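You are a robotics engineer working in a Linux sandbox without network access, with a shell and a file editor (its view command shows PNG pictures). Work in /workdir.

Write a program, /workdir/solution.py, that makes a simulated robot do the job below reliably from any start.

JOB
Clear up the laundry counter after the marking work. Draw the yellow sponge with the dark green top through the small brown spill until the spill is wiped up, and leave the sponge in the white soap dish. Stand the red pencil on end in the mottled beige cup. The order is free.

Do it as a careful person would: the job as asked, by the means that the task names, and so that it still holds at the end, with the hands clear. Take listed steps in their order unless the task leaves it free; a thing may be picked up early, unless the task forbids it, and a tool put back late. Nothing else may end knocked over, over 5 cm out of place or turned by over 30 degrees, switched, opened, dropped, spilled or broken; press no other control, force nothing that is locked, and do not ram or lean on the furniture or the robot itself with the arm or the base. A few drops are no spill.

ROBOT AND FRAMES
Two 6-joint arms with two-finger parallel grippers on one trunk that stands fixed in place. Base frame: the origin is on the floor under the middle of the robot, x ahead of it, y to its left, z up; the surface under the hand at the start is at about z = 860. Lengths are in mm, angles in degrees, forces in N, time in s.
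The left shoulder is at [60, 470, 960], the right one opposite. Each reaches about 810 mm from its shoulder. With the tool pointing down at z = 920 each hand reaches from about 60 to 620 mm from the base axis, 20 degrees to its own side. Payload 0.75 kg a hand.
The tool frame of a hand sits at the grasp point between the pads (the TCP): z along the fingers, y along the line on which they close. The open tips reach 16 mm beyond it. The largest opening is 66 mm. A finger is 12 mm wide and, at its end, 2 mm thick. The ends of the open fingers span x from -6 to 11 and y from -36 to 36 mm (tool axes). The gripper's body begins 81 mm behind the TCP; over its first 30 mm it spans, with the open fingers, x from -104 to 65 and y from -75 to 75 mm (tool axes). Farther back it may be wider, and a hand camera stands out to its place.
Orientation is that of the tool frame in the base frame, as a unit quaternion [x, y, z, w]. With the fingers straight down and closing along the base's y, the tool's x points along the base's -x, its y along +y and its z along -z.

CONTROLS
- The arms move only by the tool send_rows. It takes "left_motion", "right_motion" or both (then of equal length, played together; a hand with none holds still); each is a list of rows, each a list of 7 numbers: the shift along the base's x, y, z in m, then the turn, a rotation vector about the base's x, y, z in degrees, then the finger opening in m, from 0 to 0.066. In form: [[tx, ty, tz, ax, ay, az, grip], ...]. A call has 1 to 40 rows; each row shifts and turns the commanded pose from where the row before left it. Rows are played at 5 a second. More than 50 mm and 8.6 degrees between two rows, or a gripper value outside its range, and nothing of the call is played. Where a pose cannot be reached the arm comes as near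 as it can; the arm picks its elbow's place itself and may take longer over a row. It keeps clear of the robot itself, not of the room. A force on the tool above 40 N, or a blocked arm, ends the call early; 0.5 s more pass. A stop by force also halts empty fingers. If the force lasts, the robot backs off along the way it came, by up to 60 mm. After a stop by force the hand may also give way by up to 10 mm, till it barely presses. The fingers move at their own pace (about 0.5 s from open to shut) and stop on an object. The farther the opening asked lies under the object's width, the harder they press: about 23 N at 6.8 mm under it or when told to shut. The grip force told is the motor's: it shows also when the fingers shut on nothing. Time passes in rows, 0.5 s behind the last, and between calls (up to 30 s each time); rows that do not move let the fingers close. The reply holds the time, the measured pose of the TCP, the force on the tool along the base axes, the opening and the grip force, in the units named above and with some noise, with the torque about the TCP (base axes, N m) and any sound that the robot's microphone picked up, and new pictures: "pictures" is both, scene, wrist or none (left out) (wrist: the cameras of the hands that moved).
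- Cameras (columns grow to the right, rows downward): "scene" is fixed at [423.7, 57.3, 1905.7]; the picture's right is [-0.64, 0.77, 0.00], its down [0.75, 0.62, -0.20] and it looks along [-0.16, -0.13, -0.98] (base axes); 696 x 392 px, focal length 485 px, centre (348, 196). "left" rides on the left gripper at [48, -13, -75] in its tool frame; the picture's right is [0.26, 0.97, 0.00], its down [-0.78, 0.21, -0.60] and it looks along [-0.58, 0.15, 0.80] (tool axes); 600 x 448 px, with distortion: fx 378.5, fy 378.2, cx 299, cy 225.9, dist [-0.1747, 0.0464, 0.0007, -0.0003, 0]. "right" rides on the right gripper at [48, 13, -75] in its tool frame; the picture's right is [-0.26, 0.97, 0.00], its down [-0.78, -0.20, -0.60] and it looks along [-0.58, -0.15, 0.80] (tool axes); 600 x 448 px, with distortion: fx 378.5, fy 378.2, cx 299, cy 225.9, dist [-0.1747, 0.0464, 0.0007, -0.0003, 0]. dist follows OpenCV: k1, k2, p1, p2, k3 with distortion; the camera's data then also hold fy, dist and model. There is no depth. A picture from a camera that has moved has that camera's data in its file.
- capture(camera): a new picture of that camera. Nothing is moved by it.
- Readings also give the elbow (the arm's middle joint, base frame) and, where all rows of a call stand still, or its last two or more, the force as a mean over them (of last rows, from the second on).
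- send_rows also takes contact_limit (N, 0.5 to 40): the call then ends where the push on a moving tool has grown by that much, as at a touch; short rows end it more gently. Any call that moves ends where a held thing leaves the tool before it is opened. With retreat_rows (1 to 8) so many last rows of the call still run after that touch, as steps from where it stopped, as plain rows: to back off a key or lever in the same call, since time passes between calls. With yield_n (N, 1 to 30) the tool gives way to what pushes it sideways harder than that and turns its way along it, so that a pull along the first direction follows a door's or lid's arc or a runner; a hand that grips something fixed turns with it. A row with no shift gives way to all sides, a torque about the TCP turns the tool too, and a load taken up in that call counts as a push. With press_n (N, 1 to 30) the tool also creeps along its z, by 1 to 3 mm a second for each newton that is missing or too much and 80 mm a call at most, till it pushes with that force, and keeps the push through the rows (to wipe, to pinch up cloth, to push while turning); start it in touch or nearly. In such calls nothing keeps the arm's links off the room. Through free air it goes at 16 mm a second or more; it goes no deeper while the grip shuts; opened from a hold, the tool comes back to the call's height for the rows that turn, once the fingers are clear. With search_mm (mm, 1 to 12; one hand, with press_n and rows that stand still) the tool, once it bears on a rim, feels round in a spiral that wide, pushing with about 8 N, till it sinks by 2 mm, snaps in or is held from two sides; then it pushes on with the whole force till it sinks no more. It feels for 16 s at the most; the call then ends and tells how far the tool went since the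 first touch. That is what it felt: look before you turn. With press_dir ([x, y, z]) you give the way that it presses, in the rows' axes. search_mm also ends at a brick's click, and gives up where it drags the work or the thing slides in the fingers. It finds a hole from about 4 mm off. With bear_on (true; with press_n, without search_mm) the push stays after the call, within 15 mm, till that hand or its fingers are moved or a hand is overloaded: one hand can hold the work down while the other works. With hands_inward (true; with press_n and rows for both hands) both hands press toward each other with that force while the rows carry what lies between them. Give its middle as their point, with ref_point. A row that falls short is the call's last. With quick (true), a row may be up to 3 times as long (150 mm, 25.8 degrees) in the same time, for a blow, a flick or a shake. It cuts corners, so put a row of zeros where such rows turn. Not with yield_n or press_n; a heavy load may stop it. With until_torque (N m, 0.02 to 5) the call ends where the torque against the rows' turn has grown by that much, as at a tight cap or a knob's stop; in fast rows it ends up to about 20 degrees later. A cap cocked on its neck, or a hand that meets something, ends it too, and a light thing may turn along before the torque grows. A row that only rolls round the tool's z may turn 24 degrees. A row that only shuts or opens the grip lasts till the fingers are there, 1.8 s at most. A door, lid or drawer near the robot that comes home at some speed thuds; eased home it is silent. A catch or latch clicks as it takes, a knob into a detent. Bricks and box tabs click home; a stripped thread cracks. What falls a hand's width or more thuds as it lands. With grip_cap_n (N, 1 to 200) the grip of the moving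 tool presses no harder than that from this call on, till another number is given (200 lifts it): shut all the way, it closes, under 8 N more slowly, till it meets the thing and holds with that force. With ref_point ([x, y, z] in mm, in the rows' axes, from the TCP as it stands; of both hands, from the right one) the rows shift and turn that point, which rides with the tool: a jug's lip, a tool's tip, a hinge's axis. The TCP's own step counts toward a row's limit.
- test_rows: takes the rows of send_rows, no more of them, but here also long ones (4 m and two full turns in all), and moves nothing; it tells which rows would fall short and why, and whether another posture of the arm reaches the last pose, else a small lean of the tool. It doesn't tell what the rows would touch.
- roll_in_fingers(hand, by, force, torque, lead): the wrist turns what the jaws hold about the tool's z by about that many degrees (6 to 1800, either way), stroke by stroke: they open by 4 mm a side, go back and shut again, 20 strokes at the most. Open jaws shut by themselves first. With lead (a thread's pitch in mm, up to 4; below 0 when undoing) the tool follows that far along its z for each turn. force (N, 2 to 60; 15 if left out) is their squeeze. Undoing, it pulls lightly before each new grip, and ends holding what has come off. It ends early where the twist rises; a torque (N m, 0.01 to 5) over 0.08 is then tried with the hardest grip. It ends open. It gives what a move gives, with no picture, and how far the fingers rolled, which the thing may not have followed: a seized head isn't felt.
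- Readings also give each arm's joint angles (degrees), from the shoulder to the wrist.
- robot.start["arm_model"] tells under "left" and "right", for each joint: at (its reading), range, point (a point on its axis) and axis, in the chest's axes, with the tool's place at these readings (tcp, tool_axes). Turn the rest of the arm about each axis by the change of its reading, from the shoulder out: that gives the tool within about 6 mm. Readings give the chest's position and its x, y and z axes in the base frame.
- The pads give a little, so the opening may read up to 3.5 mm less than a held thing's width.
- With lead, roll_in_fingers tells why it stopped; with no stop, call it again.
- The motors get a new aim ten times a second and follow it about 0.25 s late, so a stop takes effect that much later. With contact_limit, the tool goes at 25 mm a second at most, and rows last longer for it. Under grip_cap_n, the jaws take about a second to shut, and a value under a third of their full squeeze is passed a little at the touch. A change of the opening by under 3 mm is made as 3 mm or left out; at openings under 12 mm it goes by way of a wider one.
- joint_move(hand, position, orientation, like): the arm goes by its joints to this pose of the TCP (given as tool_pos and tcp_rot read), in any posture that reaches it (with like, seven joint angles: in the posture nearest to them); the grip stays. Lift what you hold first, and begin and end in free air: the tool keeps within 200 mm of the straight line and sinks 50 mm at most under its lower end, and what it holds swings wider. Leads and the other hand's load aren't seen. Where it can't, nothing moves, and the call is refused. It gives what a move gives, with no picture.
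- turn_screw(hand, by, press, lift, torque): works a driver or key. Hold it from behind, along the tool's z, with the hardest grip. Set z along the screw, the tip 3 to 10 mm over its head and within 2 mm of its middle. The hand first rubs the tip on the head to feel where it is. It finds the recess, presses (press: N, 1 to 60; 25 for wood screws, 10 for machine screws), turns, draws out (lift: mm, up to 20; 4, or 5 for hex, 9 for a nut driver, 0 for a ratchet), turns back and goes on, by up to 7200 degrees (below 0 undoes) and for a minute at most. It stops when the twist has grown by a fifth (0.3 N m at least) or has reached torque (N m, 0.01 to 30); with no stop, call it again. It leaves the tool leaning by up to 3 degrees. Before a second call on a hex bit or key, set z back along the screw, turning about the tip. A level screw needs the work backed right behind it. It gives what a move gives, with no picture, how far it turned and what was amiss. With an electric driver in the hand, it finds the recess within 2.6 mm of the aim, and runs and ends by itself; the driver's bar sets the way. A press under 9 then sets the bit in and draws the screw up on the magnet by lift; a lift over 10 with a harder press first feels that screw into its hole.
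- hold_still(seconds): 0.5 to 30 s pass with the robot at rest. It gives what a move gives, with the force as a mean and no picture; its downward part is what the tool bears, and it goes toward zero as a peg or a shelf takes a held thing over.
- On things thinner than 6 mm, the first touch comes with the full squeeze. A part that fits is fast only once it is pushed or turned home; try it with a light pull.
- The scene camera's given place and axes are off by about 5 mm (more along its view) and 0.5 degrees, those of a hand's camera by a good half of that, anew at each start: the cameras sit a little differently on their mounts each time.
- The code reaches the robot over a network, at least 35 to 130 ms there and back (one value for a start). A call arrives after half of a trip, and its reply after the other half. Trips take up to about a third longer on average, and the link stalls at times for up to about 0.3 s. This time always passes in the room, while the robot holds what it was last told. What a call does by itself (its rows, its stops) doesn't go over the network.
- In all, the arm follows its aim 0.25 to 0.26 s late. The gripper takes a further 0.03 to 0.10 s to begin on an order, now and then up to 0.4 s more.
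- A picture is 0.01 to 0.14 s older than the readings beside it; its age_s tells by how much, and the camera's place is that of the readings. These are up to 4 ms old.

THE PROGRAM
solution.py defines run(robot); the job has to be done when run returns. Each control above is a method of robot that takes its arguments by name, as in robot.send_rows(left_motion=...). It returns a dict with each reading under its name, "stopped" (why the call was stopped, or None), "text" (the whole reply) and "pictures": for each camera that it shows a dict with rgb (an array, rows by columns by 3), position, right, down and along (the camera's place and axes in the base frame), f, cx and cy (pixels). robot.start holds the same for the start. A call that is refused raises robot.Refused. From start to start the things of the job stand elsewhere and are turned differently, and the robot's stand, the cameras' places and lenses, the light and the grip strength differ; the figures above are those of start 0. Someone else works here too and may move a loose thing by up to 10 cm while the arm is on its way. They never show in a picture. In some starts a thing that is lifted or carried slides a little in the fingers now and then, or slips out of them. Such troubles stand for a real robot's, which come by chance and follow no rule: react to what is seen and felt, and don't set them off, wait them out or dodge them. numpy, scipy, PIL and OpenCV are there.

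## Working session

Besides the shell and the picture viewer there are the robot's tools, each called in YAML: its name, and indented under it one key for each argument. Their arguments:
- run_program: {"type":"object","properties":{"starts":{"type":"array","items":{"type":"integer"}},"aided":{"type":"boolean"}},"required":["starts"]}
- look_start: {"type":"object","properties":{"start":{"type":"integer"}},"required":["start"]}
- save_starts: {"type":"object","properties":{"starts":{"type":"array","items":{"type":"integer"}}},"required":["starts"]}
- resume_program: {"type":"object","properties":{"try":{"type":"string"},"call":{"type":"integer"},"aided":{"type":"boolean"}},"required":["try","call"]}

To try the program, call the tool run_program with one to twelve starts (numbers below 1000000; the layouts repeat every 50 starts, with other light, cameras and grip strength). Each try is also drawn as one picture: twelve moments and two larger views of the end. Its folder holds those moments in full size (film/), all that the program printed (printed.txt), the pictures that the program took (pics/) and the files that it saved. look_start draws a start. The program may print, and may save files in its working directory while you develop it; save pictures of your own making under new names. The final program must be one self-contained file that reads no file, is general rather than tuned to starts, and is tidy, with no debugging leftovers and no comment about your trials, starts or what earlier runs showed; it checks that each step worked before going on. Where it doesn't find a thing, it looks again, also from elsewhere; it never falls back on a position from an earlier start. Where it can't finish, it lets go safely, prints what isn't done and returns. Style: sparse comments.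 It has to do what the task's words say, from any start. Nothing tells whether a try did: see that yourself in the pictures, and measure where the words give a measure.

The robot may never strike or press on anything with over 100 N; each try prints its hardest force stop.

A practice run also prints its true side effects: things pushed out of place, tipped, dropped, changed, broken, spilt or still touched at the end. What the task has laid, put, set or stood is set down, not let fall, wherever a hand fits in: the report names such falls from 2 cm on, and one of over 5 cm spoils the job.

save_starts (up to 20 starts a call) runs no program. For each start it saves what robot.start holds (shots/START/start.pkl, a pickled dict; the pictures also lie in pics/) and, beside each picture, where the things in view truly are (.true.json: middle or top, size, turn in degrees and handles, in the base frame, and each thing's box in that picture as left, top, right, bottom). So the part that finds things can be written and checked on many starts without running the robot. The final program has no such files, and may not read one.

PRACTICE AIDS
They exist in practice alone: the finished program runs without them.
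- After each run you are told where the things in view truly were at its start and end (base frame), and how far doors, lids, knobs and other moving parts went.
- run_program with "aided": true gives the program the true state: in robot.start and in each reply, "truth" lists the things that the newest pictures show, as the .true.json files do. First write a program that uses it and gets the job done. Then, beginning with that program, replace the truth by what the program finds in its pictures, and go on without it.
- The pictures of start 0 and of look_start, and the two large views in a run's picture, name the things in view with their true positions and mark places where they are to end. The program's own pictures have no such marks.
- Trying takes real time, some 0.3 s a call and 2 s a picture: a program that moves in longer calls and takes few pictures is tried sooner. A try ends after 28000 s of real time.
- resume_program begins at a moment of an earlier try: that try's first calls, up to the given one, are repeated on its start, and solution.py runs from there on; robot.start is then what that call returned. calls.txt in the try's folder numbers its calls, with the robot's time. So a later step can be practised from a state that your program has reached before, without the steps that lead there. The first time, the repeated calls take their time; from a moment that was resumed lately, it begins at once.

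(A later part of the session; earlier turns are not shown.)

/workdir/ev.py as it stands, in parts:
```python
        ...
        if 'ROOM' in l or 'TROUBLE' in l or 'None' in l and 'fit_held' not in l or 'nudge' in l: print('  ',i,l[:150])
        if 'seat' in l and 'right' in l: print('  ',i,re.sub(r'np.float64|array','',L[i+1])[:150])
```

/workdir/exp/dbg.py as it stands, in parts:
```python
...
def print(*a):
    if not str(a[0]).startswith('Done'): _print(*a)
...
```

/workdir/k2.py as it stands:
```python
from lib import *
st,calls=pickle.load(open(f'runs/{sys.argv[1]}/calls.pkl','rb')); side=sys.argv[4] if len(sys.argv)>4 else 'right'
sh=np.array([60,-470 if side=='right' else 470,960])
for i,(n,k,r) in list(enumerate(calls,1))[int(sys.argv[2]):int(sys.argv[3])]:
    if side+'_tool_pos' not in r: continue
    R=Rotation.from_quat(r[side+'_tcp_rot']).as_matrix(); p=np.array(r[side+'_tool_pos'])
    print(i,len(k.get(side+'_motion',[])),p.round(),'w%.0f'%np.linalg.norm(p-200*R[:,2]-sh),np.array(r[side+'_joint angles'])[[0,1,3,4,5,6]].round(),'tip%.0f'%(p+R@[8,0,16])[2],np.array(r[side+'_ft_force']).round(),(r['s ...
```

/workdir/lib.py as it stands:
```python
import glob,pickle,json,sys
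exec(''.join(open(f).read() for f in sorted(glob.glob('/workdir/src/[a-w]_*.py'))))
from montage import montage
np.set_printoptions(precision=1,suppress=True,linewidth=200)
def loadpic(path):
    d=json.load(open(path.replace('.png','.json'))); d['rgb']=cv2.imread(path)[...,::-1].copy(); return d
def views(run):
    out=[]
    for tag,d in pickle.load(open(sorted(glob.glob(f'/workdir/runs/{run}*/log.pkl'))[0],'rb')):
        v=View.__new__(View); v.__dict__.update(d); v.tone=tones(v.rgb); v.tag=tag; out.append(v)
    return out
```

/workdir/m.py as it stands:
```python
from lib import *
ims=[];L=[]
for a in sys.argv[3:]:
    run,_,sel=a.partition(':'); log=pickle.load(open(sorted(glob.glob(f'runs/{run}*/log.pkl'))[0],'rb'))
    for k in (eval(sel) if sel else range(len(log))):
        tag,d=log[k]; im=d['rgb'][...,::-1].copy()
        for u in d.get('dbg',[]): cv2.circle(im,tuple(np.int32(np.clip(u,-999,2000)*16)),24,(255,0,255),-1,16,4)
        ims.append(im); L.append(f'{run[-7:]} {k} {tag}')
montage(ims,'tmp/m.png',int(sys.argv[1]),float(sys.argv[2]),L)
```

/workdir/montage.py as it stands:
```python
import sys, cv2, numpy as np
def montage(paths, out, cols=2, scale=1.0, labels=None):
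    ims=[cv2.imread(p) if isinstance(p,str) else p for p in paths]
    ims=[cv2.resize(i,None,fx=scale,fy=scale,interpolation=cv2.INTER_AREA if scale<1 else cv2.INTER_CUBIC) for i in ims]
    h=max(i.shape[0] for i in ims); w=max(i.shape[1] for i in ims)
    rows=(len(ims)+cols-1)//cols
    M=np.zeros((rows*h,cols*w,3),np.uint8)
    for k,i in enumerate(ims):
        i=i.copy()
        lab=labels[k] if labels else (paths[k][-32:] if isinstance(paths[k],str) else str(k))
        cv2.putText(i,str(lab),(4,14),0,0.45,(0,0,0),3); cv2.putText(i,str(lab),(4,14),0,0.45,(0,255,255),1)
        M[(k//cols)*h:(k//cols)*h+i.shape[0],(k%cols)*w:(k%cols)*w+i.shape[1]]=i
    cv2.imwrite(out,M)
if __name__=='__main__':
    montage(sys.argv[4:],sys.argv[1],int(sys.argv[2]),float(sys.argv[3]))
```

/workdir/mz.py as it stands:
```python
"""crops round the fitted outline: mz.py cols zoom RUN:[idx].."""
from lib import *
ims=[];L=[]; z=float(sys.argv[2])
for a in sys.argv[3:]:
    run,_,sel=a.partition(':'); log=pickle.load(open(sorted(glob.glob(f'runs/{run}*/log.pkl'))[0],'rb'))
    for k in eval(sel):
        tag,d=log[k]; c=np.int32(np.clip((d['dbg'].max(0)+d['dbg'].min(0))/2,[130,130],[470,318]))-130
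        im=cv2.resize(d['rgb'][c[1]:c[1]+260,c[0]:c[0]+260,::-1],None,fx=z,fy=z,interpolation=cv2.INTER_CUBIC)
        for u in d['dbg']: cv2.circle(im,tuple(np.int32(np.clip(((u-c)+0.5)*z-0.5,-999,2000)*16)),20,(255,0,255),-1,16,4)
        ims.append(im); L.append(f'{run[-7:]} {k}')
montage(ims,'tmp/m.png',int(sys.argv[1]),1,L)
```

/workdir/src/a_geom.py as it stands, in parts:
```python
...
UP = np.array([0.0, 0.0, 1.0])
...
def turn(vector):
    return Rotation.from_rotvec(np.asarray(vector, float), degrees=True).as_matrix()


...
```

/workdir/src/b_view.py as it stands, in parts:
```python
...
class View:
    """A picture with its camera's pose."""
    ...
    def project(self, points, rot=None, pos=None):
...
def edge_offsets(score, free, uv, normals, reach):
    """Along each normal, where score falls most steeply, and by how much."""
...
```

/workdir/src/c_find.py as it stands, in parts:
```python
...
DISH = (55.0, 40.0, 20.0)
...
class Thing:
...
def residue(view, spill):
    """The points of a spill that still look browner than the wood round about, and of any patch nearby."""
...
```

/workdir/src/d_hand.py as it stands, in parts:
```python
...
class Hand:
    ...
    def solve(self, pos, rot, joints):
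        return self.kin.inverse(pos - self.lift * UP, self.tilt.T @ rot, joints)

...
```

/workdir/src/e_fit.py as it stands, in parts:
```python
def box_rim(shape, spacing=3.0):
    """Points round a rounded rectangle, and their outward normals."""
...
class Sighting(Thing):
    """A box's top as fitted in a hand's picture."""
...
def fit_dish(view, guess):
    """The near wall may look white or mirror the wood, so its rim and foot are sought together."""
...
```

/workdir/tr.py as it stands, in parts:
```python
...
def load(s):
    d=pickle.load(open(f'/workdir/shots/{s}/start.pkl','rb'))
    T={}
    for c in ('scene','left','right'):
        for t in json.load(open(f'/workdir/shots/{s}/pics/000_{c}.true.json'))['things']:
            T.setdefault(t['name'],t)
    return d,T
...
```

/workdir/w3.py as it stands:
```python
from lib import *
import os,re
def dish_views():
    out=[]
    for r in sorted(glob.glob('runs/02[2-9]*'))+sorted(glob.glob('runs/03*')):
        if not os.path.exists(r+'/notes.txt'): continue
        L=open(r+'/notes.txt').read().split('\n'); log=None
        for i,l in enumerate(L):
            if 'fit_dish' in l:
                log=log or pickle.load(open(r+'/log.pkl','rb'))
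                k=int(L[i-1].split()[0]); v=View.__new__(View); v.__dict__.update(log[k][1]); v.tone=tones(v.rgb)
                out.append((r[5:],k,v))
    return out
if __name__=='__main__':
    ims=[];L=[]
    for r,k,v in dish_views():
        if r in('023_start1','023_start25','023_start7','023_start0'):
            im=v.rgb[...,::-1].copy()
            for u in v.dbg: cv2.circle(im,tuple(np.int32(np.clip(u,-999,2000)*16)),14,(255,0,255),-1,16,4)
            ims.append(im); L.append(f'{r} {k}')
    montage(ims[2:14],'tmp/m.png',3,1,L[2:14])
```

View /workdir/tmp/m.png

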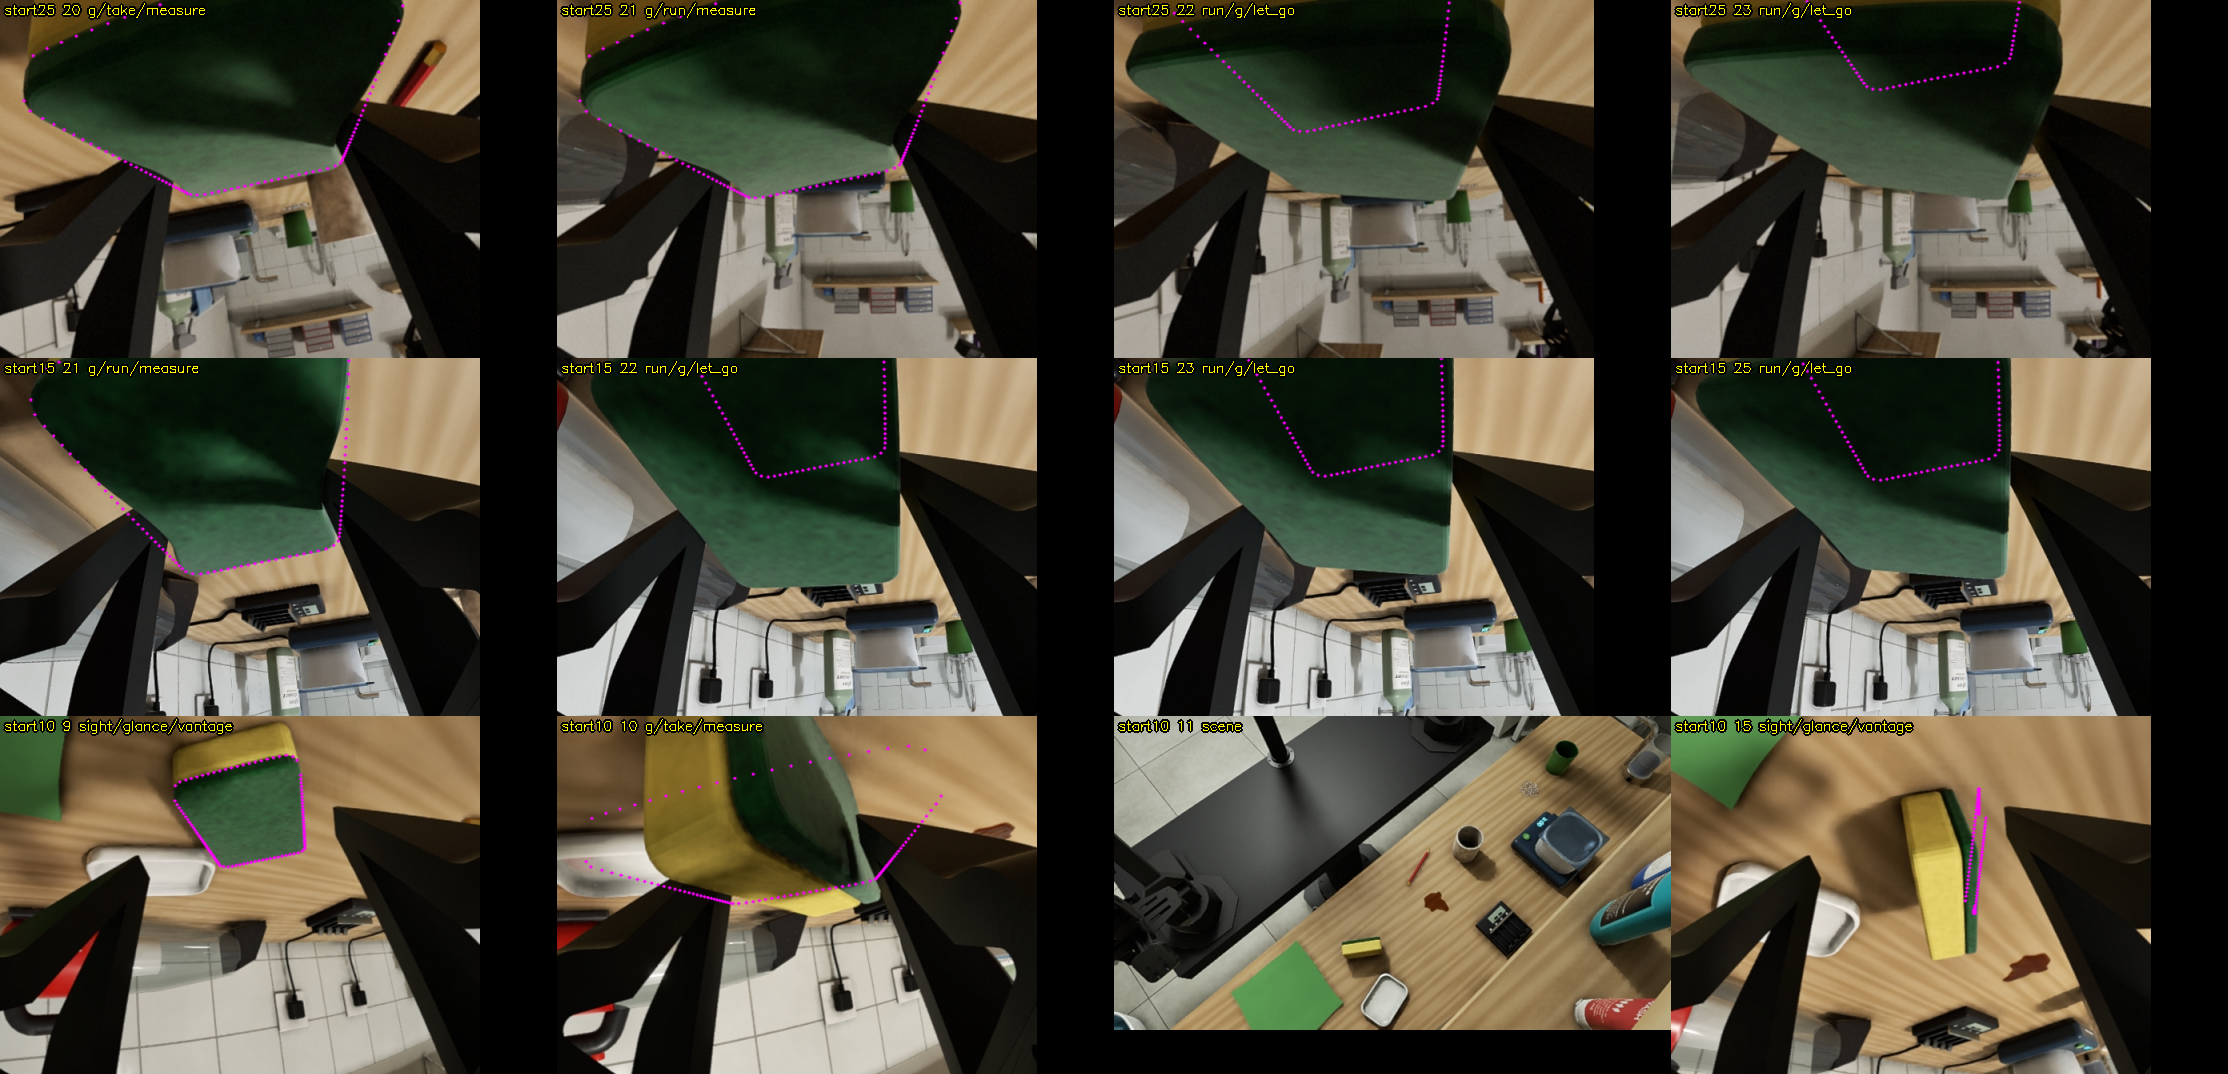

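```bash
cd /workdir && grep -n "Stowing run" runs/024_start1/notes.txt | head -1; awk '/Stowing run/{f=1} f' runs/024_start1/notes.txt | head -56 | sed 's/np.float64//g; s/array//g' | cut -c1-150; for s in 35 6 8 11 13 14; do echo == $s; awk '/Stowing run/{f=1} f' runs/024_start$s/notes.txt | grep -B1 -E "fit_dish|held shift" | grep -E "vantage|measure|let_go|fit_dish|held" | sed 's/np.float64//g; s/array//g' | cut -c1-130 | tail -10; done
```

```text
52:>> Stowing run call 71
>> Stowing run call 71
23 call 73 sight/glance/vantage right [ 558.5 -162.9  960.1] [-234.   13.] 65.9 0.0
     fit_dish {'yaw': (133.7), 'score': (0.81), 'centre': ([ 541.4, -108.6,  866.5]), 'tilt': ([ 5.6, -2.8, -0.1])}
24 call 75 sight/glance/vantage right [ 567.6 -157.7  932.4] [-222.   16.] 65.9 0.1
     fit_dish {'yaw': (134.18), 'score': (0.96), 'centre': ([ 537.9, -113.5,  879.2]), 'tilt': ([-3.7,  3.2, -0. ])}
>> Sponge take call 75
25 call 77 sight/glance/vantage right [319.5 -72.4 980.5] [-17.  11.] 65.9 0.2
     fit_sponge {'yaw': (165.06), 'score': (1.0), 'centre': ([ 398.8, -116.6,  897.2]), 'tilt': ([-1.1,  0.4,  0. ])}
26 call 79 sight/glance/vantage right [ 351.9 -104.5  955.4] [-15.  24.] 65.9 0.0
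     fit_sponge {'yaw': (164.58), 'score': (1.0), 'centre': ([ 397.4, -116.1,  894.4]), 'tilt': ([-0.7, -0.1, -0. ])}
27 call 89 g/take/measure right [ 395.4 -125.1  924.6] [-15.  24.] 52.8 2.7
     held shift [-4.3  0.2 -1. ] [-0.1 -0.6 -0.6] 0.95
28 call 91 g/run/measure right [ 528.9 -112.3  940.7] [-225.   22.] 52.8 3.5
     held shift [ 0.4  0.1 -0.2] [-0.3 -0.1  0.8] 0.95
>> Sponge let_go call 97
29 call 100 run/g/let_go right [ 531.4 -113.6  963.2] [-226.   22.] 65.9 0.6
     fit_held None
   !! 102 [] stopped in row 3 (right hand): the held thing left the tool; the commanded pose is now the measured one
30 call 105 run/g/let_go right [ 530.1 -112.9  962.4] [-226.   22.] 65.9 0.0
     fit_held None
31 call 110 run/g/let_go right [ 529.8 -112.4  959.3] [-226.   22.] 65.9 0.7
     fit_held None
32 call 115 run/g/let_go right [ 531.1 -113.1  962.4] [-226.   23.] 65.9 0.1
     held shift [ 2.1 12.8 -5.2] [  9.5   0.6 -23.5] 0.76
>> Stowing seat call 115
33 call 117 run/g/seat right [ 559.1 -163.9  973.9] [-232.   10.] 65.9 0.0
     fit_sponge {'yaw': (134.05), 'score': (0.93), 'centre': ([ 529.4, -120.6,  905.3]), 'tilt': ([-15.5,  12.5,  -0.4])}
>> Stowing nudge call 117
34 call 124 run/g/seat right [ 559.2 -162.4  972.2] [-233.   12.] 65.9 0.1
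     fit_sponge {'yaw': (132.65), 'score': (0.93), 'centre': ([ 532. , -118.3,  905.7]), 'tilt': ([-15.1,  12.8,  -0.4])}
>> Stowing nudge call 124
35 call 131 run/g/seat right [ 559.5 -163.   970.8] [-234.   12.] 65.9 0.0
     fit_sponge {'yaw': (132.78), 'score': (0.92), 'centre': ([ 532. , -118.3,  905.5]), 'tilt': ([-15.2,  13. ,  -0.4])}
>> Stowing nudge call 131
36 call 138 run/g/seat right [ 559.2 -162.5  968.3] [-233.   12.] 65.9 0.0
     fit_sponge {'yaw': (132.64), 'score': (0.94), 'centre': ([ 532.5, -117.3,  905.5]), 'tilt': ([-14.9,  12.7,  -0.4])}
>> Stowing nudge call 138
37 call 145 run/g/seat right [ 559.4 -162.2  970.6] [-233.   12.] 65.9 0.0
     fit_sponge {'yaw': (132.75), 'score': (0.94), 'centre': ([ 533.1, -117. ,  905.2]), 'tilt': ([-14.3,  12.5,  -0.3])}
>> Stowing nudge call 145
38 call 152 run/g/seat right [ 558.7 -162.3  971.2] [-233.   11.] 65.9 0.1
     fit_sponge {'yaw': (132.76), 'score': (0.94), 'centre': ([ 532.9, -116.9,  905. ]), 'tilt': ([-14.5,  12.4,  -0.4])}
>> Stowing nudge call 152
TROUBLE the sponge does not lie in the dish
>> Sponge recover call 157
39 call 162 scene
>> Stowing done call 162
   done -> False
>> Stowing run call 162
>> Sponge take call 162
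TROUBLE the sponge is out of reach
>> Sponge recover call 162
40 call 165 scene
>> Stowing done call 165
   done -> False
>> Stowing run call 165
== 35
22 call 64 sight/glance/vantage right [ 516.8 -189.9  965. ] [12. 11.] 65.9 0.0
     fit_dish {'yaw': (12.31), 'score': (0.78), 'centre': ([ 580.7, -152.4,  874.8]), 'tilt': ([-1.4,  4.3,  0. ])}
23 call 66 sight/glance/vantage right [ 494.9 -167.5  956.6] [12. 33.] 65.9 0.1
     fit_dish {'yaw': (12.86), 'score': (0.83), 'centre': ([ 585.2, -147.9,  877.3]), 'tilt': ([-0.2, -0.3, -0. ])}
26 call 80 g/take/measure right [ 447.5 -184.1  922.4] [-1. 31.] 51.2 3.0
     held shift [-2.8  0.2 -1.3] [-0.5  0.3  0.4] 0.68
27 call 82 g/run/measure right [ 585.2 -147.4  931.9] [13. 31.] 51.2 3.4
     held shift [ 0.1 -0.   0.4] [-0.4 -0.  -0.3] 0.78
28 call 89 run/g/let_go right [ 588.5 -146.6  952.6] [13. 32.] 65.9 0.1
     held shift [ 1.1 -0.1 -3. ] [-0.3  0.8 -0.4] 1.0
== 6
16 call 44 sight/glance/vantage right [ 465.5 -122.3  984.2] [-48.  14.] 65.6 0.1
     fit_dish {'yaw': (133.37), 'score': (0.75), 'centre': ([ 546.7, -166.9,  877.7]), 'tilt': ([ 1.4,  0.5, -0. ])}
17 call 46 sight/glance/vantage right [ 498.8 -124.2  928. ] [-46.  32.] 65.6 0.1
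     fit_dish {'yaw': (132.82), 'score': (0.82), 'centre': ([ 546.8, -170.4,  874.8]), 'tilt': ([-0.9, -0.2, -0. ])}
21 call 61 g/run/measure right [ 545.6 -170.   928.3] [-47.  33.] 52.8 2.5
     held shift [-3.9  0.2 -2.3] [-0.3 -0.3 -0.1] 0.86
22 call 67 run/g/let_go right [ 551.4 -170.2  968.5] [-47.  33.] 65.8 0.0
     held shift [ 2.1  0.1 -4.1] [-0.4  1.1 -0.4] 1.0
== 8
16 call 45 sight/glance/vantage right [ 519.3 -284.   967.2] [12. 11.] 66.0 0.1
     fit_dish {'yaw': (11.64), 'score': (0.8), 'centre': ([ 608.5, -254.6,  883.5]), 'tilt': ([ 0.2, -0.7,  0. ])}
17 call 47 sight/glance/vantage right [ 529.3 -269.8  931.1] [12. 33.] 66.0 0.0
     fit_dish {'yaw': (13.03), 'score': (0.78), 'centre': ([ 604.4, -248. ,  877.4]), 'tilt': ([ 2.1, -0.9,  0. ])}
20 call 61 g/take/measure right [ 546.2 -108.7  928. ] [68. 32.] 53.1 2.8
     held shift [-1.6  0.5 -0.7] [-0.7 -1.1  1.2] 0.95
21 call 63 g/run/measure right [ 604.2 -248.5  934.4] [12. 31.] 53.1 3.0
     held shift [-0.1 -0.3 -0.1] [ 0.3  0.8 -0.8] 0.97
22 call 70 run/g/let_go right [ 606.  -248.6  952.8] [13. 32.] 66.0 0.2
     held shift [ 1.2 -0.8 -4. ] [-0.8  1.1  0.8] 1.0
== 11
16 call 49 sight/glance/vantage right [ 511.7 -187.1  963.7] [-24.  11.] 65.9 0.1
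     fit_dish {'yaw': (159.33), 'score': (0.77), 'centre': ([ 591.2, -208. ,  876.2]), 'tilt': ([ 1.3,  1.5, -0. ])}
17 call 51 sight/glance/vantage right [ 532.8 -185.6  931.8] [-20.  32.] 65.9 0.0
     fit_dish {'yaw': (159.01), 'score': (0.82), 'centre': ([ 591.9, -212.7,  876. ]), 'tilt': ([-1.4,  0.1, -0. ])}
20 call 63 g/take/measure right [ 528.5 -102.4  925. ] [13. 32.] 51.5 2.7
     held shift [-3.8  0.7 -1.7] [-0.6 -1.1  0.2] 0.76
21 call 65 g/run/measure right [ 594.9 -213.1  935.9] [-21.  32.] 51.8 2.5
     held shift [-0.3  0.3  0.1] [-0.5 -0.3  0. ] 0.85
22 call 74 run/g/let_go right [ 595.6 -209.8  952.6] [-21.  30.] 65.6 0.1
     held shift [ 2.4 -0.7 -4.4] [-0.   1.1 -0.1] 1.0
== 13
16 call 46 sight/glance/vantage right [ 414.9 -187.2  967.7] [-36.  12.] 66.0 0.1
     fit_dish {'yaw': (142.29), 'score': (0.84), 'centre': ([ 482.8, -237.6,  877.7]), 'tilt': ([ 1.2,  1.2, -0. ])}
17 call 48 sight/glance/vantage right [ 431.8 -199.5  930.5] [-37.  32.] 66.0 0.1
     fit_dish {'yaw': (141.58), 'score': (0.82), 'centre': ([ 484.7, -240.9,  876.2]), 'tilt': ([-0.6, -0.5, -0. ])}
20 call 60 g/take/measure right [ 359.9 -136.9  923.2] [-17.  32.] 50.8 3.0
     held shift [-3.1  0.5 -2.5] [-0.6 -0.6  0.4] 0.81
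21 call 62 g/run/measure right [ 485.2 -240.9  933.6] [-39.  32.] 50.8 2.9
     held shift [0.  0.3 0. ] [-0.3  0.1 -0. ] 0.71
22 call 72 run/g/let_go right [ 484.7 -240.9  945.2] [-39.  32.] 66.0 0.0
     held shift [ 0.5 -0.5 -3.9] [ 0.3  1.1 -1. ] 1.0
== 14
16 call 47 sight/glance/vantage right [381.4 -87.4 966.7] [-12.  12.] 66.1 0.0
     fit_dish {'yaw': (169.2), 'score': (0.83), 'centre': ([464.3, -99.2, 876. ]), 'tilt': ([ 0.7,  1.1, -0. ])}
17 call 49 sight/glance/vantage right [402.5 -86.7 932.7] [-10.  32.] 66.1 0.0
     fit_dish {'yaw': (168.88), 'score': (0.91), 'centre': ([ 464.8, -102.3,  873.5]), 'tilt': ([-0.7, -0.7, -0. ])}
20 call 63 g/take/measure right [339.  -52.1 923.4] [59. 32.] 51.2 3.7
     held shift [-2.7 -1.  -1.4] [ 0.2 -0.   0.5] 0.61
21 call 65 g/run/measure right [465.3 -98.5 935.8] [-12.  33.] 51.2 2.8
     held shift [-0.6  0.4  0.3] [0.4 0.3 0.5] 0.64
22 call 70 run/g/let_go right [ 466.4 -101.1  952.3] [-12.  32.] 66.1 0.0
     held shift [ 2.2  1.4 -3.4] [0.1 1.  1.1] 1.0
```

```bash
cd /workdir && python3 m.py 4 0.8 "024_start1:[23,24,28,29,31,32,33,34,36,38,39]"; python3 k2.py 024_start1 116 133; ls runs/024_start1/film | head -20
```

```text
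117 1 [ 559. -164.  962.] w580 [  28.   42.   45.   10.   82. -101.] tip946 [ 5.  3. -6.] 
118 17 [ 480. -161.  933.] w438 [37. 17. 99. -6. 32.  5.] tip915 [14. 10. -1.] 
119 2 [ 480. -162.  892.] w422 [ 37.  20. 103.  -3.  24.   3.] tip875 [1. 3. 6.] 
120 9 [ 502. -139.  888.] w453 [38. 26. 94. -4. 27.  4.] tip870 [-12. -10.   1.] 
121 7 [ 486. -158.  934.] w439 [37. 17. 98. -2. 31.  1.] tip917 [  0.   1. -10.] 
122 2 [ 486. -157.  936.] w440 [37. 17. 98. -2. 31.  1.] tip918 [ 5.  5. -4.] 
123 17 [ 559. -162.  961.] w586 [  28.   45.   41.   12.   85. -101.] tip944 [-25. -12.  -6.] 
124 1 [ 559. -162.  961.] w586 [  28.   45.   41.   12.   85. -101.] tip944 [-25. -12.  -6.] 
125 18 [ 496. -172.  936.] w447 [36. 18. 96. -6. 34.  4.] tip918 [15. 10. -1.] 
126 2 [ 495. -170.  892.] w429 [ 35.  21. 101.  -3.  24.   3.] tip874 [1. 2. 5.] 
127 7 [ 513. -154.  887.] w452 [35. 26. 95. -3. 26.  2.] tip869 [-12. -10.   1.] 
128 6 [ 500. -167.  934.] w447 [35. 18. 96. -2. 32.  1.] tip916 [ 0.  0. -9.] 
129 2 [ 501. -168.  935.] w447 [35. 18. 96. -2. 32.  1.] tip917 [ 0. -1. -9.] 
130 17 [ 560. -163.  959.] w585 [  27.   45.   41.   12.   85. -100.] tip942 [-25. -12.  -7.] 
131 1 [ 560. -163.  959.] w585 [  27.   45.   41.   12.   85. -100.] tip942 [-23. -12.  -6.] 
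132 18 [ 496. -172.  935.] w445 [36. 18. 96. -5. 34.  4.] tip917 [14.  8. -1.] 
133 2 [ 493. -172.  892.] w427 [ 35.  21. 102.  -3.  24.   3.] tip874 [2. 2. 6.] 
00_0s.png
01_17s.png
02_56s.png
03_82s.png
04_104s.png
05_132s.png
06_188s.png
07_234s.png
08_299s.png
09_340s.png
10_387s.png
11_420s.png
```

View /workdir/tmp/m.png

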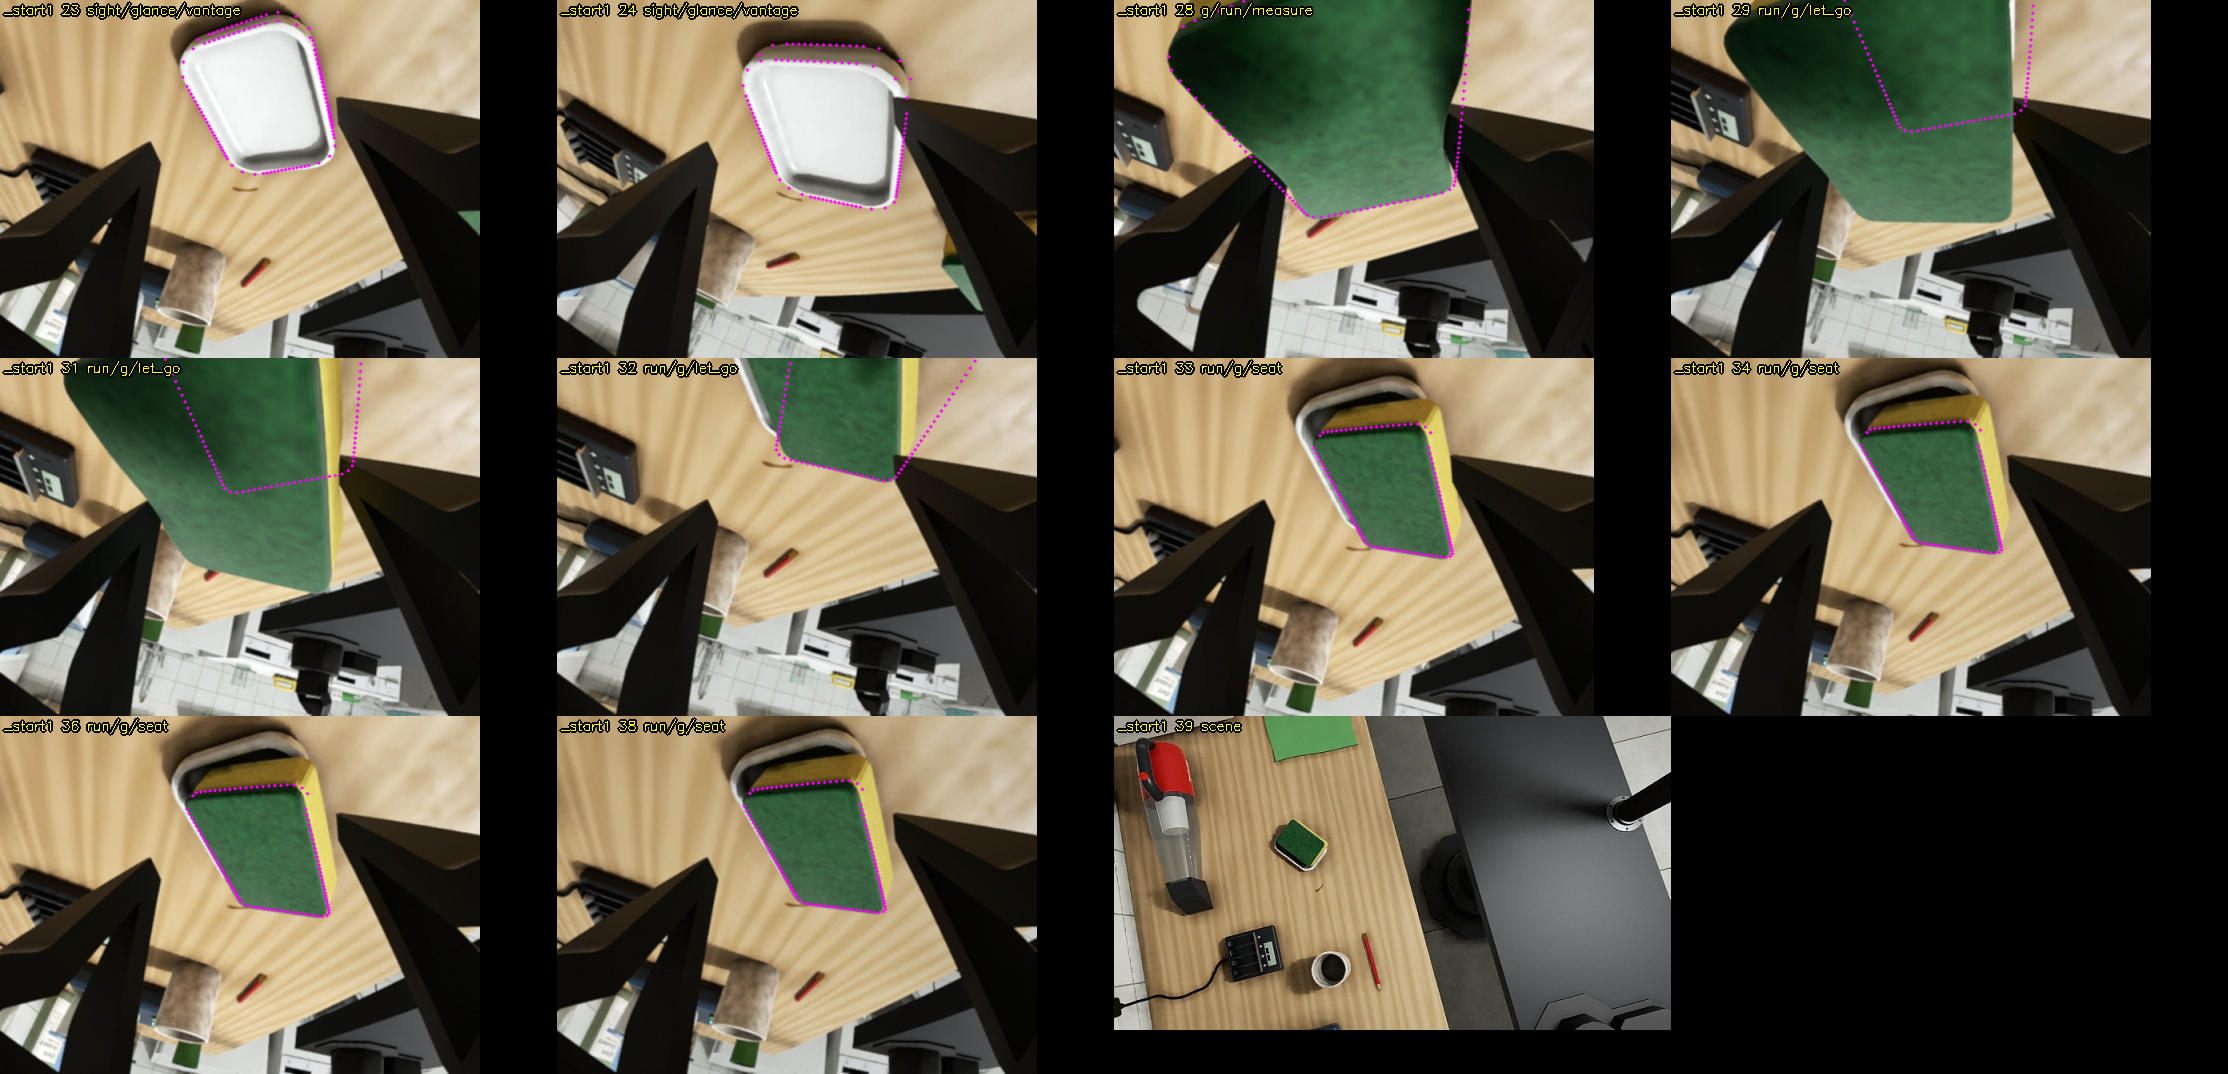

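```bash
cd /workdir
python3 mz.py 3 2.4 "024_start1:[23,24]" "024_start25:[16,17]" "024_start15:[16,17]"
```

```text
(no output)
```

View /workdir/tmp/m.png

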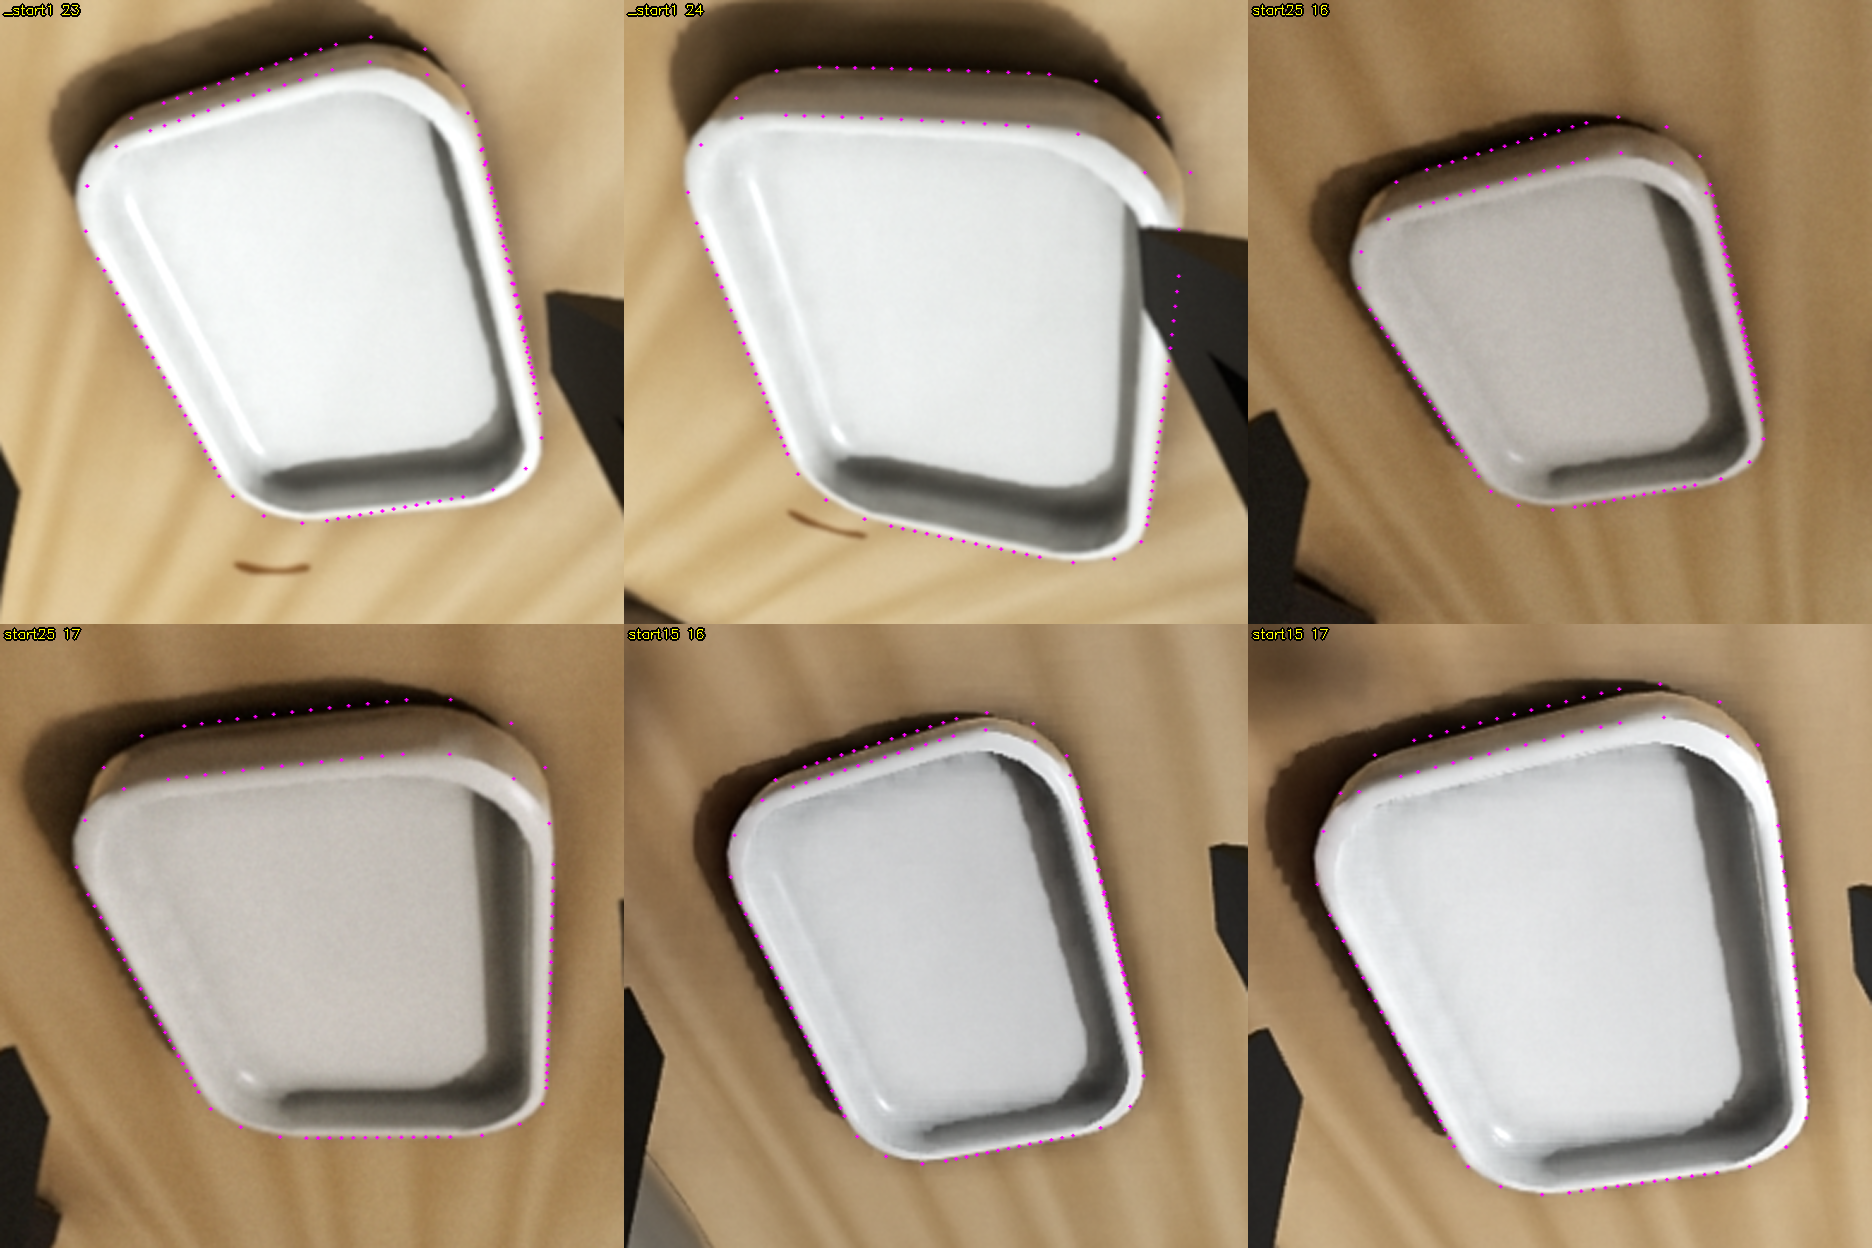

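```bash
cd /workdir && cat > w8.py <<'EOF'
from w3 import *
from tr import *
# joint look at the dish's edges: residual (mm outward) of each class of edge after fitting the rim only
DV=dish_views(); fits=[]; prev=None
for r,k,v in DV:
    T=load(int(r.split('start')[1])%50)[1]['soap dish']
    g=prev[2] if prev and prev[:2]==(r,k-1) and prev[2] else Thing(T['centre'],T['yaw'])
    f=fit_dish(v,g)
    prev=r,k,f and Thing(v.tool[0]+turn(-f.tilt)@(f.centre-v.tool[0]),f.yaw)
    if f and np.linalg.norm(f.centre[:2]-T['centre'][:2])<80: fits.append((r,k,{a:b for a,b in v.__dict__.items()},f.centre,f.rot,g.xy,g.yaw))
pickle.dump(fits,open('tmp/dishfits.pkl','wb')); print(len(fits))
EOF
python3 w8.py
cat > w9.py <<'EOF'
from lib import *
F=[]
for r,k,d,c,R,gxy,gyaw in pickle.load(open('tmp/dishfits.pkl','rb')):
    v=View.__new__(View); v.__dict__.update(d); v.blue=np.float32(v.tone[...,2]-v.tone[...,1]); F.append([r,k,v,c,R])
P0,N0=box_rim(DISH); N3=np.c_[N0,np.zeros(len(N0))]; corner=(np.abs(N0).max(1)<0.99)
def model(s,cam):
    # s: corner bulge, far depth, near depth, near inset, foot inset, foot depth
    d=((cam[:2]-P0)*N0).sum(1)/cam[2]; near=d>0.2; far=d<0.0
    P=np.c_[P0+N0*(corner*s[0]*np.abs(N0[:,0]*N0[:,1])*2)[:,None],np.zeros(len(P0))]
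    return np.vstack([(P-s[1]*UP)[far],(P-s[2]*UP-s[3]*N3)[near],(P-s[5]*UP-s[4]*N3)[near]]),np.vstack([N3[far],N3[near],N3[near]]),np.r_[np.zeros(far.sum()),np.ones(near.sum()),2*np.ones(near.sum())]
s=np.array([0,0,1,0,0,14.5]); X=np.zeros((len(F),6))
for it,reach in enumerate((6,5,4,4,3,3,3)):
    E=[]
    for (r,k,v,c,R),x in zip(F,X):
        cam=(v.pos-c)@R; P,N,cl=model(s,cam); pr=lambda P:v.project(c+x[:3]+P@(turn(x[3:])@R).T)
        uv=pr(P); n=pr(P+0.5*N)-uv; n/=np.linalg.norm(n,axis=1,keepdims=True)
        o,st=edge_offsets(v.blue,v.free,uv,n,reach); E.append((cam,uv+n*o[:,None],n,np.minimum(st,0.6)*(st>0.09),cl))
    def res(i,s,x):
        r,k,v,c,R=F[i]; cam,e,n,w,cl=E[i]
        return ((v.project(c+x[:3]+model(s,cam)[0]@(turn(x[3:])@R).T)-e)*n).sum(1)
    def rob(i,s,x): m=res(i,s,x); return E[i][3]*m/(1+m**2)**0.35
    # Schur-style Gauss-Newton
    for _ in range(4):
        A=np.diag([.1,20,.1,.1,.1,20.]); b=A@(np.array([0,0,1,0,0,15.5])-s); blocks=[]
        for i in range(len(F)):
            r0=rob(i,s,X[i]); Js=np.array([(rob(i,s+1e-3*e,X[i])-r0)/1e-3 for e in np.eye(6)]).T; Jx=np.array([(rob(i,s,X[i]+1e-3*e)-r0)/1e-3 for e in np.eye(6)]).T
            H=np.linalg.inv(Jx.T@Jx+1e-2*np.eye(6)); A+=Js.T@Js-Js.T@Jx@H@Jx.T@Js; b+=-Js.T@r0+Js.T@Jx@H@Jx.T@r0; blocks.append((H,Jx,Js,r0))
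        ds=0.6*np.linalg.solve(A,b); s=s+ds
        for i,(H,Jx,Js,r0) in enumerate(blocks): X[i]+=-0.6*H@Jx.T@(r0+Js@ds/0.6)
    m=np.concatenate([res(i,s,X[i]) for i in range(len(F))]); w=np.concatenate([e[3] for e in E]); cl=np.concatenate([e[4] for e in E])
    print(reach,s.round(2).tolist(),[(round(np.median(np.abs(m[(w>0)&(cl==c)])),2),round((w[cl==c]>0).mean(),2)) for c in range(3)])
for (r,k,v,c,R),x in zip(F,X):
    a=Sighting(c,R); b=Sighting(c+x[:3],turn(x[3:])@R); print(r,k,a.tilt[:2],'->',b.tilt[:2],x[:3])
EOF
python3 w9.py | sed 's/np.float64//g'
```

```text
61
6 [-0.16, 0.17, 1.43, -0.63, 0.44, 15.3] [((0.13), (0.95)), ((0.41), (0.81)), ((0.19), (0.95))]
5 [-0.2, 0.2, 1.39, -0.75, 0.39, 15.31] [((0.13), (0.95)), ((0.44), (0.84)), ((0.18), (0.95))]
4 [-0.21, 0.18, 1.4, -0.74, 0.41, 15.32] [((0.13), (0.94)), ((0.4), (0.82)), ((0.19), (0.94))]
4 [-0.22, 0.19, 1.41, -0.75, 0.39, 15.31] [((0.12), (0.94)), ((0.39), (0.81)), ((0.18), (0.94))]
3 [-0.22, 0.19, 1.4, -0.74, 0.4, 15.31] [((0.12), (0.95)), ((0.37), (0.79)), ((0.18), (0.94))]
3 [-0.22, 0.19, 1.42, -0.74, 0.39, 15.31] [((0.12), (0.95)), ((0.39), (0.79)), ((0.18), (0.94))]
3 [-0.22, 0.19, 1.39, -0.75, 0.39, 15.31] [((0.12), (0.95)), ((0.38), (0.79)), ((0.18), (0.94))]
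022_start0 13 [1.8 1.6] -> [1.5 2.4] [0.5 0.2 0.2]
022_start0 14 [ 0.7 -0.7] -> [-0.6 -1.1] [ 1.3  0.  -1.4]
022_start24 13 [ 0.7 -1. ] -> [ 0.5 -0.8] [-0.1  0.1  0.4]
022_start24 14 [ 1.  -1.5] -> [ 1.  -1.3] [ 1.  -0.5  0.2]
022_start7 13 [ 1.6 -0.7] -> [ 1.7 -0.7] [-0.1  0.   0.3]
022_start7 14 [-0.2 -0.7] -> [-0.3 -0.3] [-0.5  0.   0.7]
023_start0 13 [2.  1.6] -> [1.5 2.3] [ 0.6  0.  -0.1]
023_start0 14 [-1.4 -0.1] -> [-1.4 -0. ] [ 0.1 -0.1  0.2]
023_start1 27 [ 7.4 -3.5] -> [ 1.6 -1. ] [ 0.2 -3.3  6.6]
023_start1 30 [-5.2  5.1] -> [-5.7  4.7] [-0.2 -0.4  0.8]
023_start1 31 [-1.5 -0.2] -> [-1.1 -0.4] [-0.   0.2  0.6]
023_start16 20 [-1.3  2.6] -> [-1.5  2.8] [-0.   0.1  0.3]
023_start16 21 [-2.3  0.5] -> [-2.1  0.5] [ 0.6 -0.2  0.1]
023_start25 13 [-0.  -0.4] -> [-0.3  1.2] [ 0.9  1.  -0.2]
023_start25 14 [ 0.7 -0.1] -> [ 0.5 -0.2] [-0.2  0.8  0.1]
023_start25 16 [ 0.  -0.1] -> [-0.3  1.6] [0.8 0.6 0. ]
023_start25 17 [ 0.7 -0.3] -> [0.6 0.1] [-0.1  1.  -0.1]
023_start25 19 [ 0.1 -0.5] -> [-0.3  1.7] [0.9 0.4 0.2]
023_start25 20 [ 1.3 -1.8] -> [ 1.1 -1.1] [-0.3  1.3 -0.3]
023_start29 14 [-0.  -1.1] -> [-0.7  1.5] [0.9 0.4 0.2]
023_start29 15 [-0.1  3.7] -> [-0.2  2.9] [ 0.2 -0.1  0.7]
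023_start37 13 [-0.9 -0.2] -> [-0.9  0. ] [ 0.  -0.1  0.3]
023_start37 14 [0.9 0.7] -> [0.8 0.6] [0.1 0.1 0.3]
023_start4 13 [ 1.9 -2.6] -> [ 0.2 -0.7] [0.5 0.2 0.5]
023_start4 14 [-2.   3.7] -> [-1.8  1.9] [ 0.6 -3.2  2.5]
023_start7 13 [ 1.4 -0.7] -> [ 1.5 -0.6] [-0.1  0.   0.3]
023_start7 14 [-0.4 -0.2] -> [-0.2 -0.2] [ 0.1 -0.   0.1]
024_start1 23 [ 5.6 -2.8] -> [ 0.3 -0.6] [ 0.4 -2.7  5.8]
024_start1 24 [-3.7  3.2] -> [-4.8  3.3] [ 0.1 -0.2  0.7]
024_start10 40 [-0.8 -0.5] -> [-1.  -1.1] [-0.1  0.7 -0.1]
024_start10 41 [-0.3 -0. ] -> [-1.   0.2] [-0.   0.2  0.5]
024_start10 52 [-0.1  0.3] -> [-0.4 -0.1] [-0.1  0.5  0.1]
024_start10 53 [-0.1  0. ] -> [-0.8  0.1] [-0.   0.3  0.5]
024_start10 60 [-0.1  0.5] -> [-0.4  0.2] [-0.1  0.5  0. ]
024_start10 61 [-0.1 -0. ] -> [-0.8  0.1] [-0.   0.3  0.5]
024_start10 68 [-0.2  0.4] -> [-0.4 -0. ] [-0.1  0.6 -0. ]
024_start10 69 [-0.2 -0.2] -> [-0.8  0.1] [-0.1  0.4  0.3]
024_start10 76 [-0.   0.4] -> [-0.4  0.2] [-0.1  0.5  0.1]
024_start10 77 [-0.1 -0. ] -> [-0.8  0.2] [-0.   0.2  0.6]
024_start10 84 [-0.1  0.6] -> [-0.4  0.2] [-0.1  0.6 -0. ]
024_start10 85 [-0.2 -0. ] -> [-0.8  0. ] [-0.1  0.3  0.5]
024_start11 16 [ 2.5 10.5] -> [ 2.6 12.7] [-2.6  3.1  5.2]
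024_start11 17 [-1.4  0.1] -> [-1.2  0.1] [ 0.1 -0.1  0.1]
024_start13 16 [1.2 1.2] -> [1.5 1.3] [-0.4  0.3  0.9]
024_start13 17 [-0.6 -0.5] -> [-0.5 -0.5] [ 0.1 -0.1  0.2]
024_start14 16 [0.7 1.1] -> [0.7 1.1] [-0.1  0.   0.2]
024_start14 17 [-0.7 -0.7] -> [-0.4 -0.6] [ 0.9 -0.2 -0.1]
024_start15 16 [ 0.2 -1.5] -> [6.6 5.8] [ 6.1  0.7 -6.7]
024_start15 17 [0.  1.4] -> [-0.5  1.7] [0.1 0.7 0.2]
024_start25 16 [ 0.2 -3.4] -> [-0.3  0.1] [1.1 0.1 0.7]
024_start25 17 [-0.4  2.7] -> [-0.8  3. ] [-0.   0.8  0. ]
024_start35 16 [-1.9  3.4] -> [-2.   4.3] [-0.2  0.1  1.2]
024_start35 17 [ 3.1 -7.7] -> [ 2.8 -7.3] [0.6 0.2 0.2]
024_start35 19 [-2.6  6.4] -> [-3.4  7.9] [-2.   0.4  3.5]
024_start35 20 [ 3.  -7.5] -> [ 2.9 -7. ] [0.4 0.1 0.3]
024_start35 22 [-1.4  4.3] -> [-1.5  4.2] [-0.1 -0.   0.3]
024_start35 23 [-0.2 -0.3] -> [-0.1 -0.2] [ 0.  -0.   0.2]
024_start6 16 [1.4 0.5] -> [1.4 0.5] [-0.1  0.1  0.3]
024_start6 17 [-0.9 -0.2] -> [-0.9 -0.1] [ 0.  -0.   0.3]
024_start8 16 [ 0.3 -0.8] -> [ 0.2 -0.8] [-0.2 -0.   0.3]
024_start8 17 [ 2.1 -0.9] -> [ 2.2 -0.9] [0.3 0.  0. ]
```

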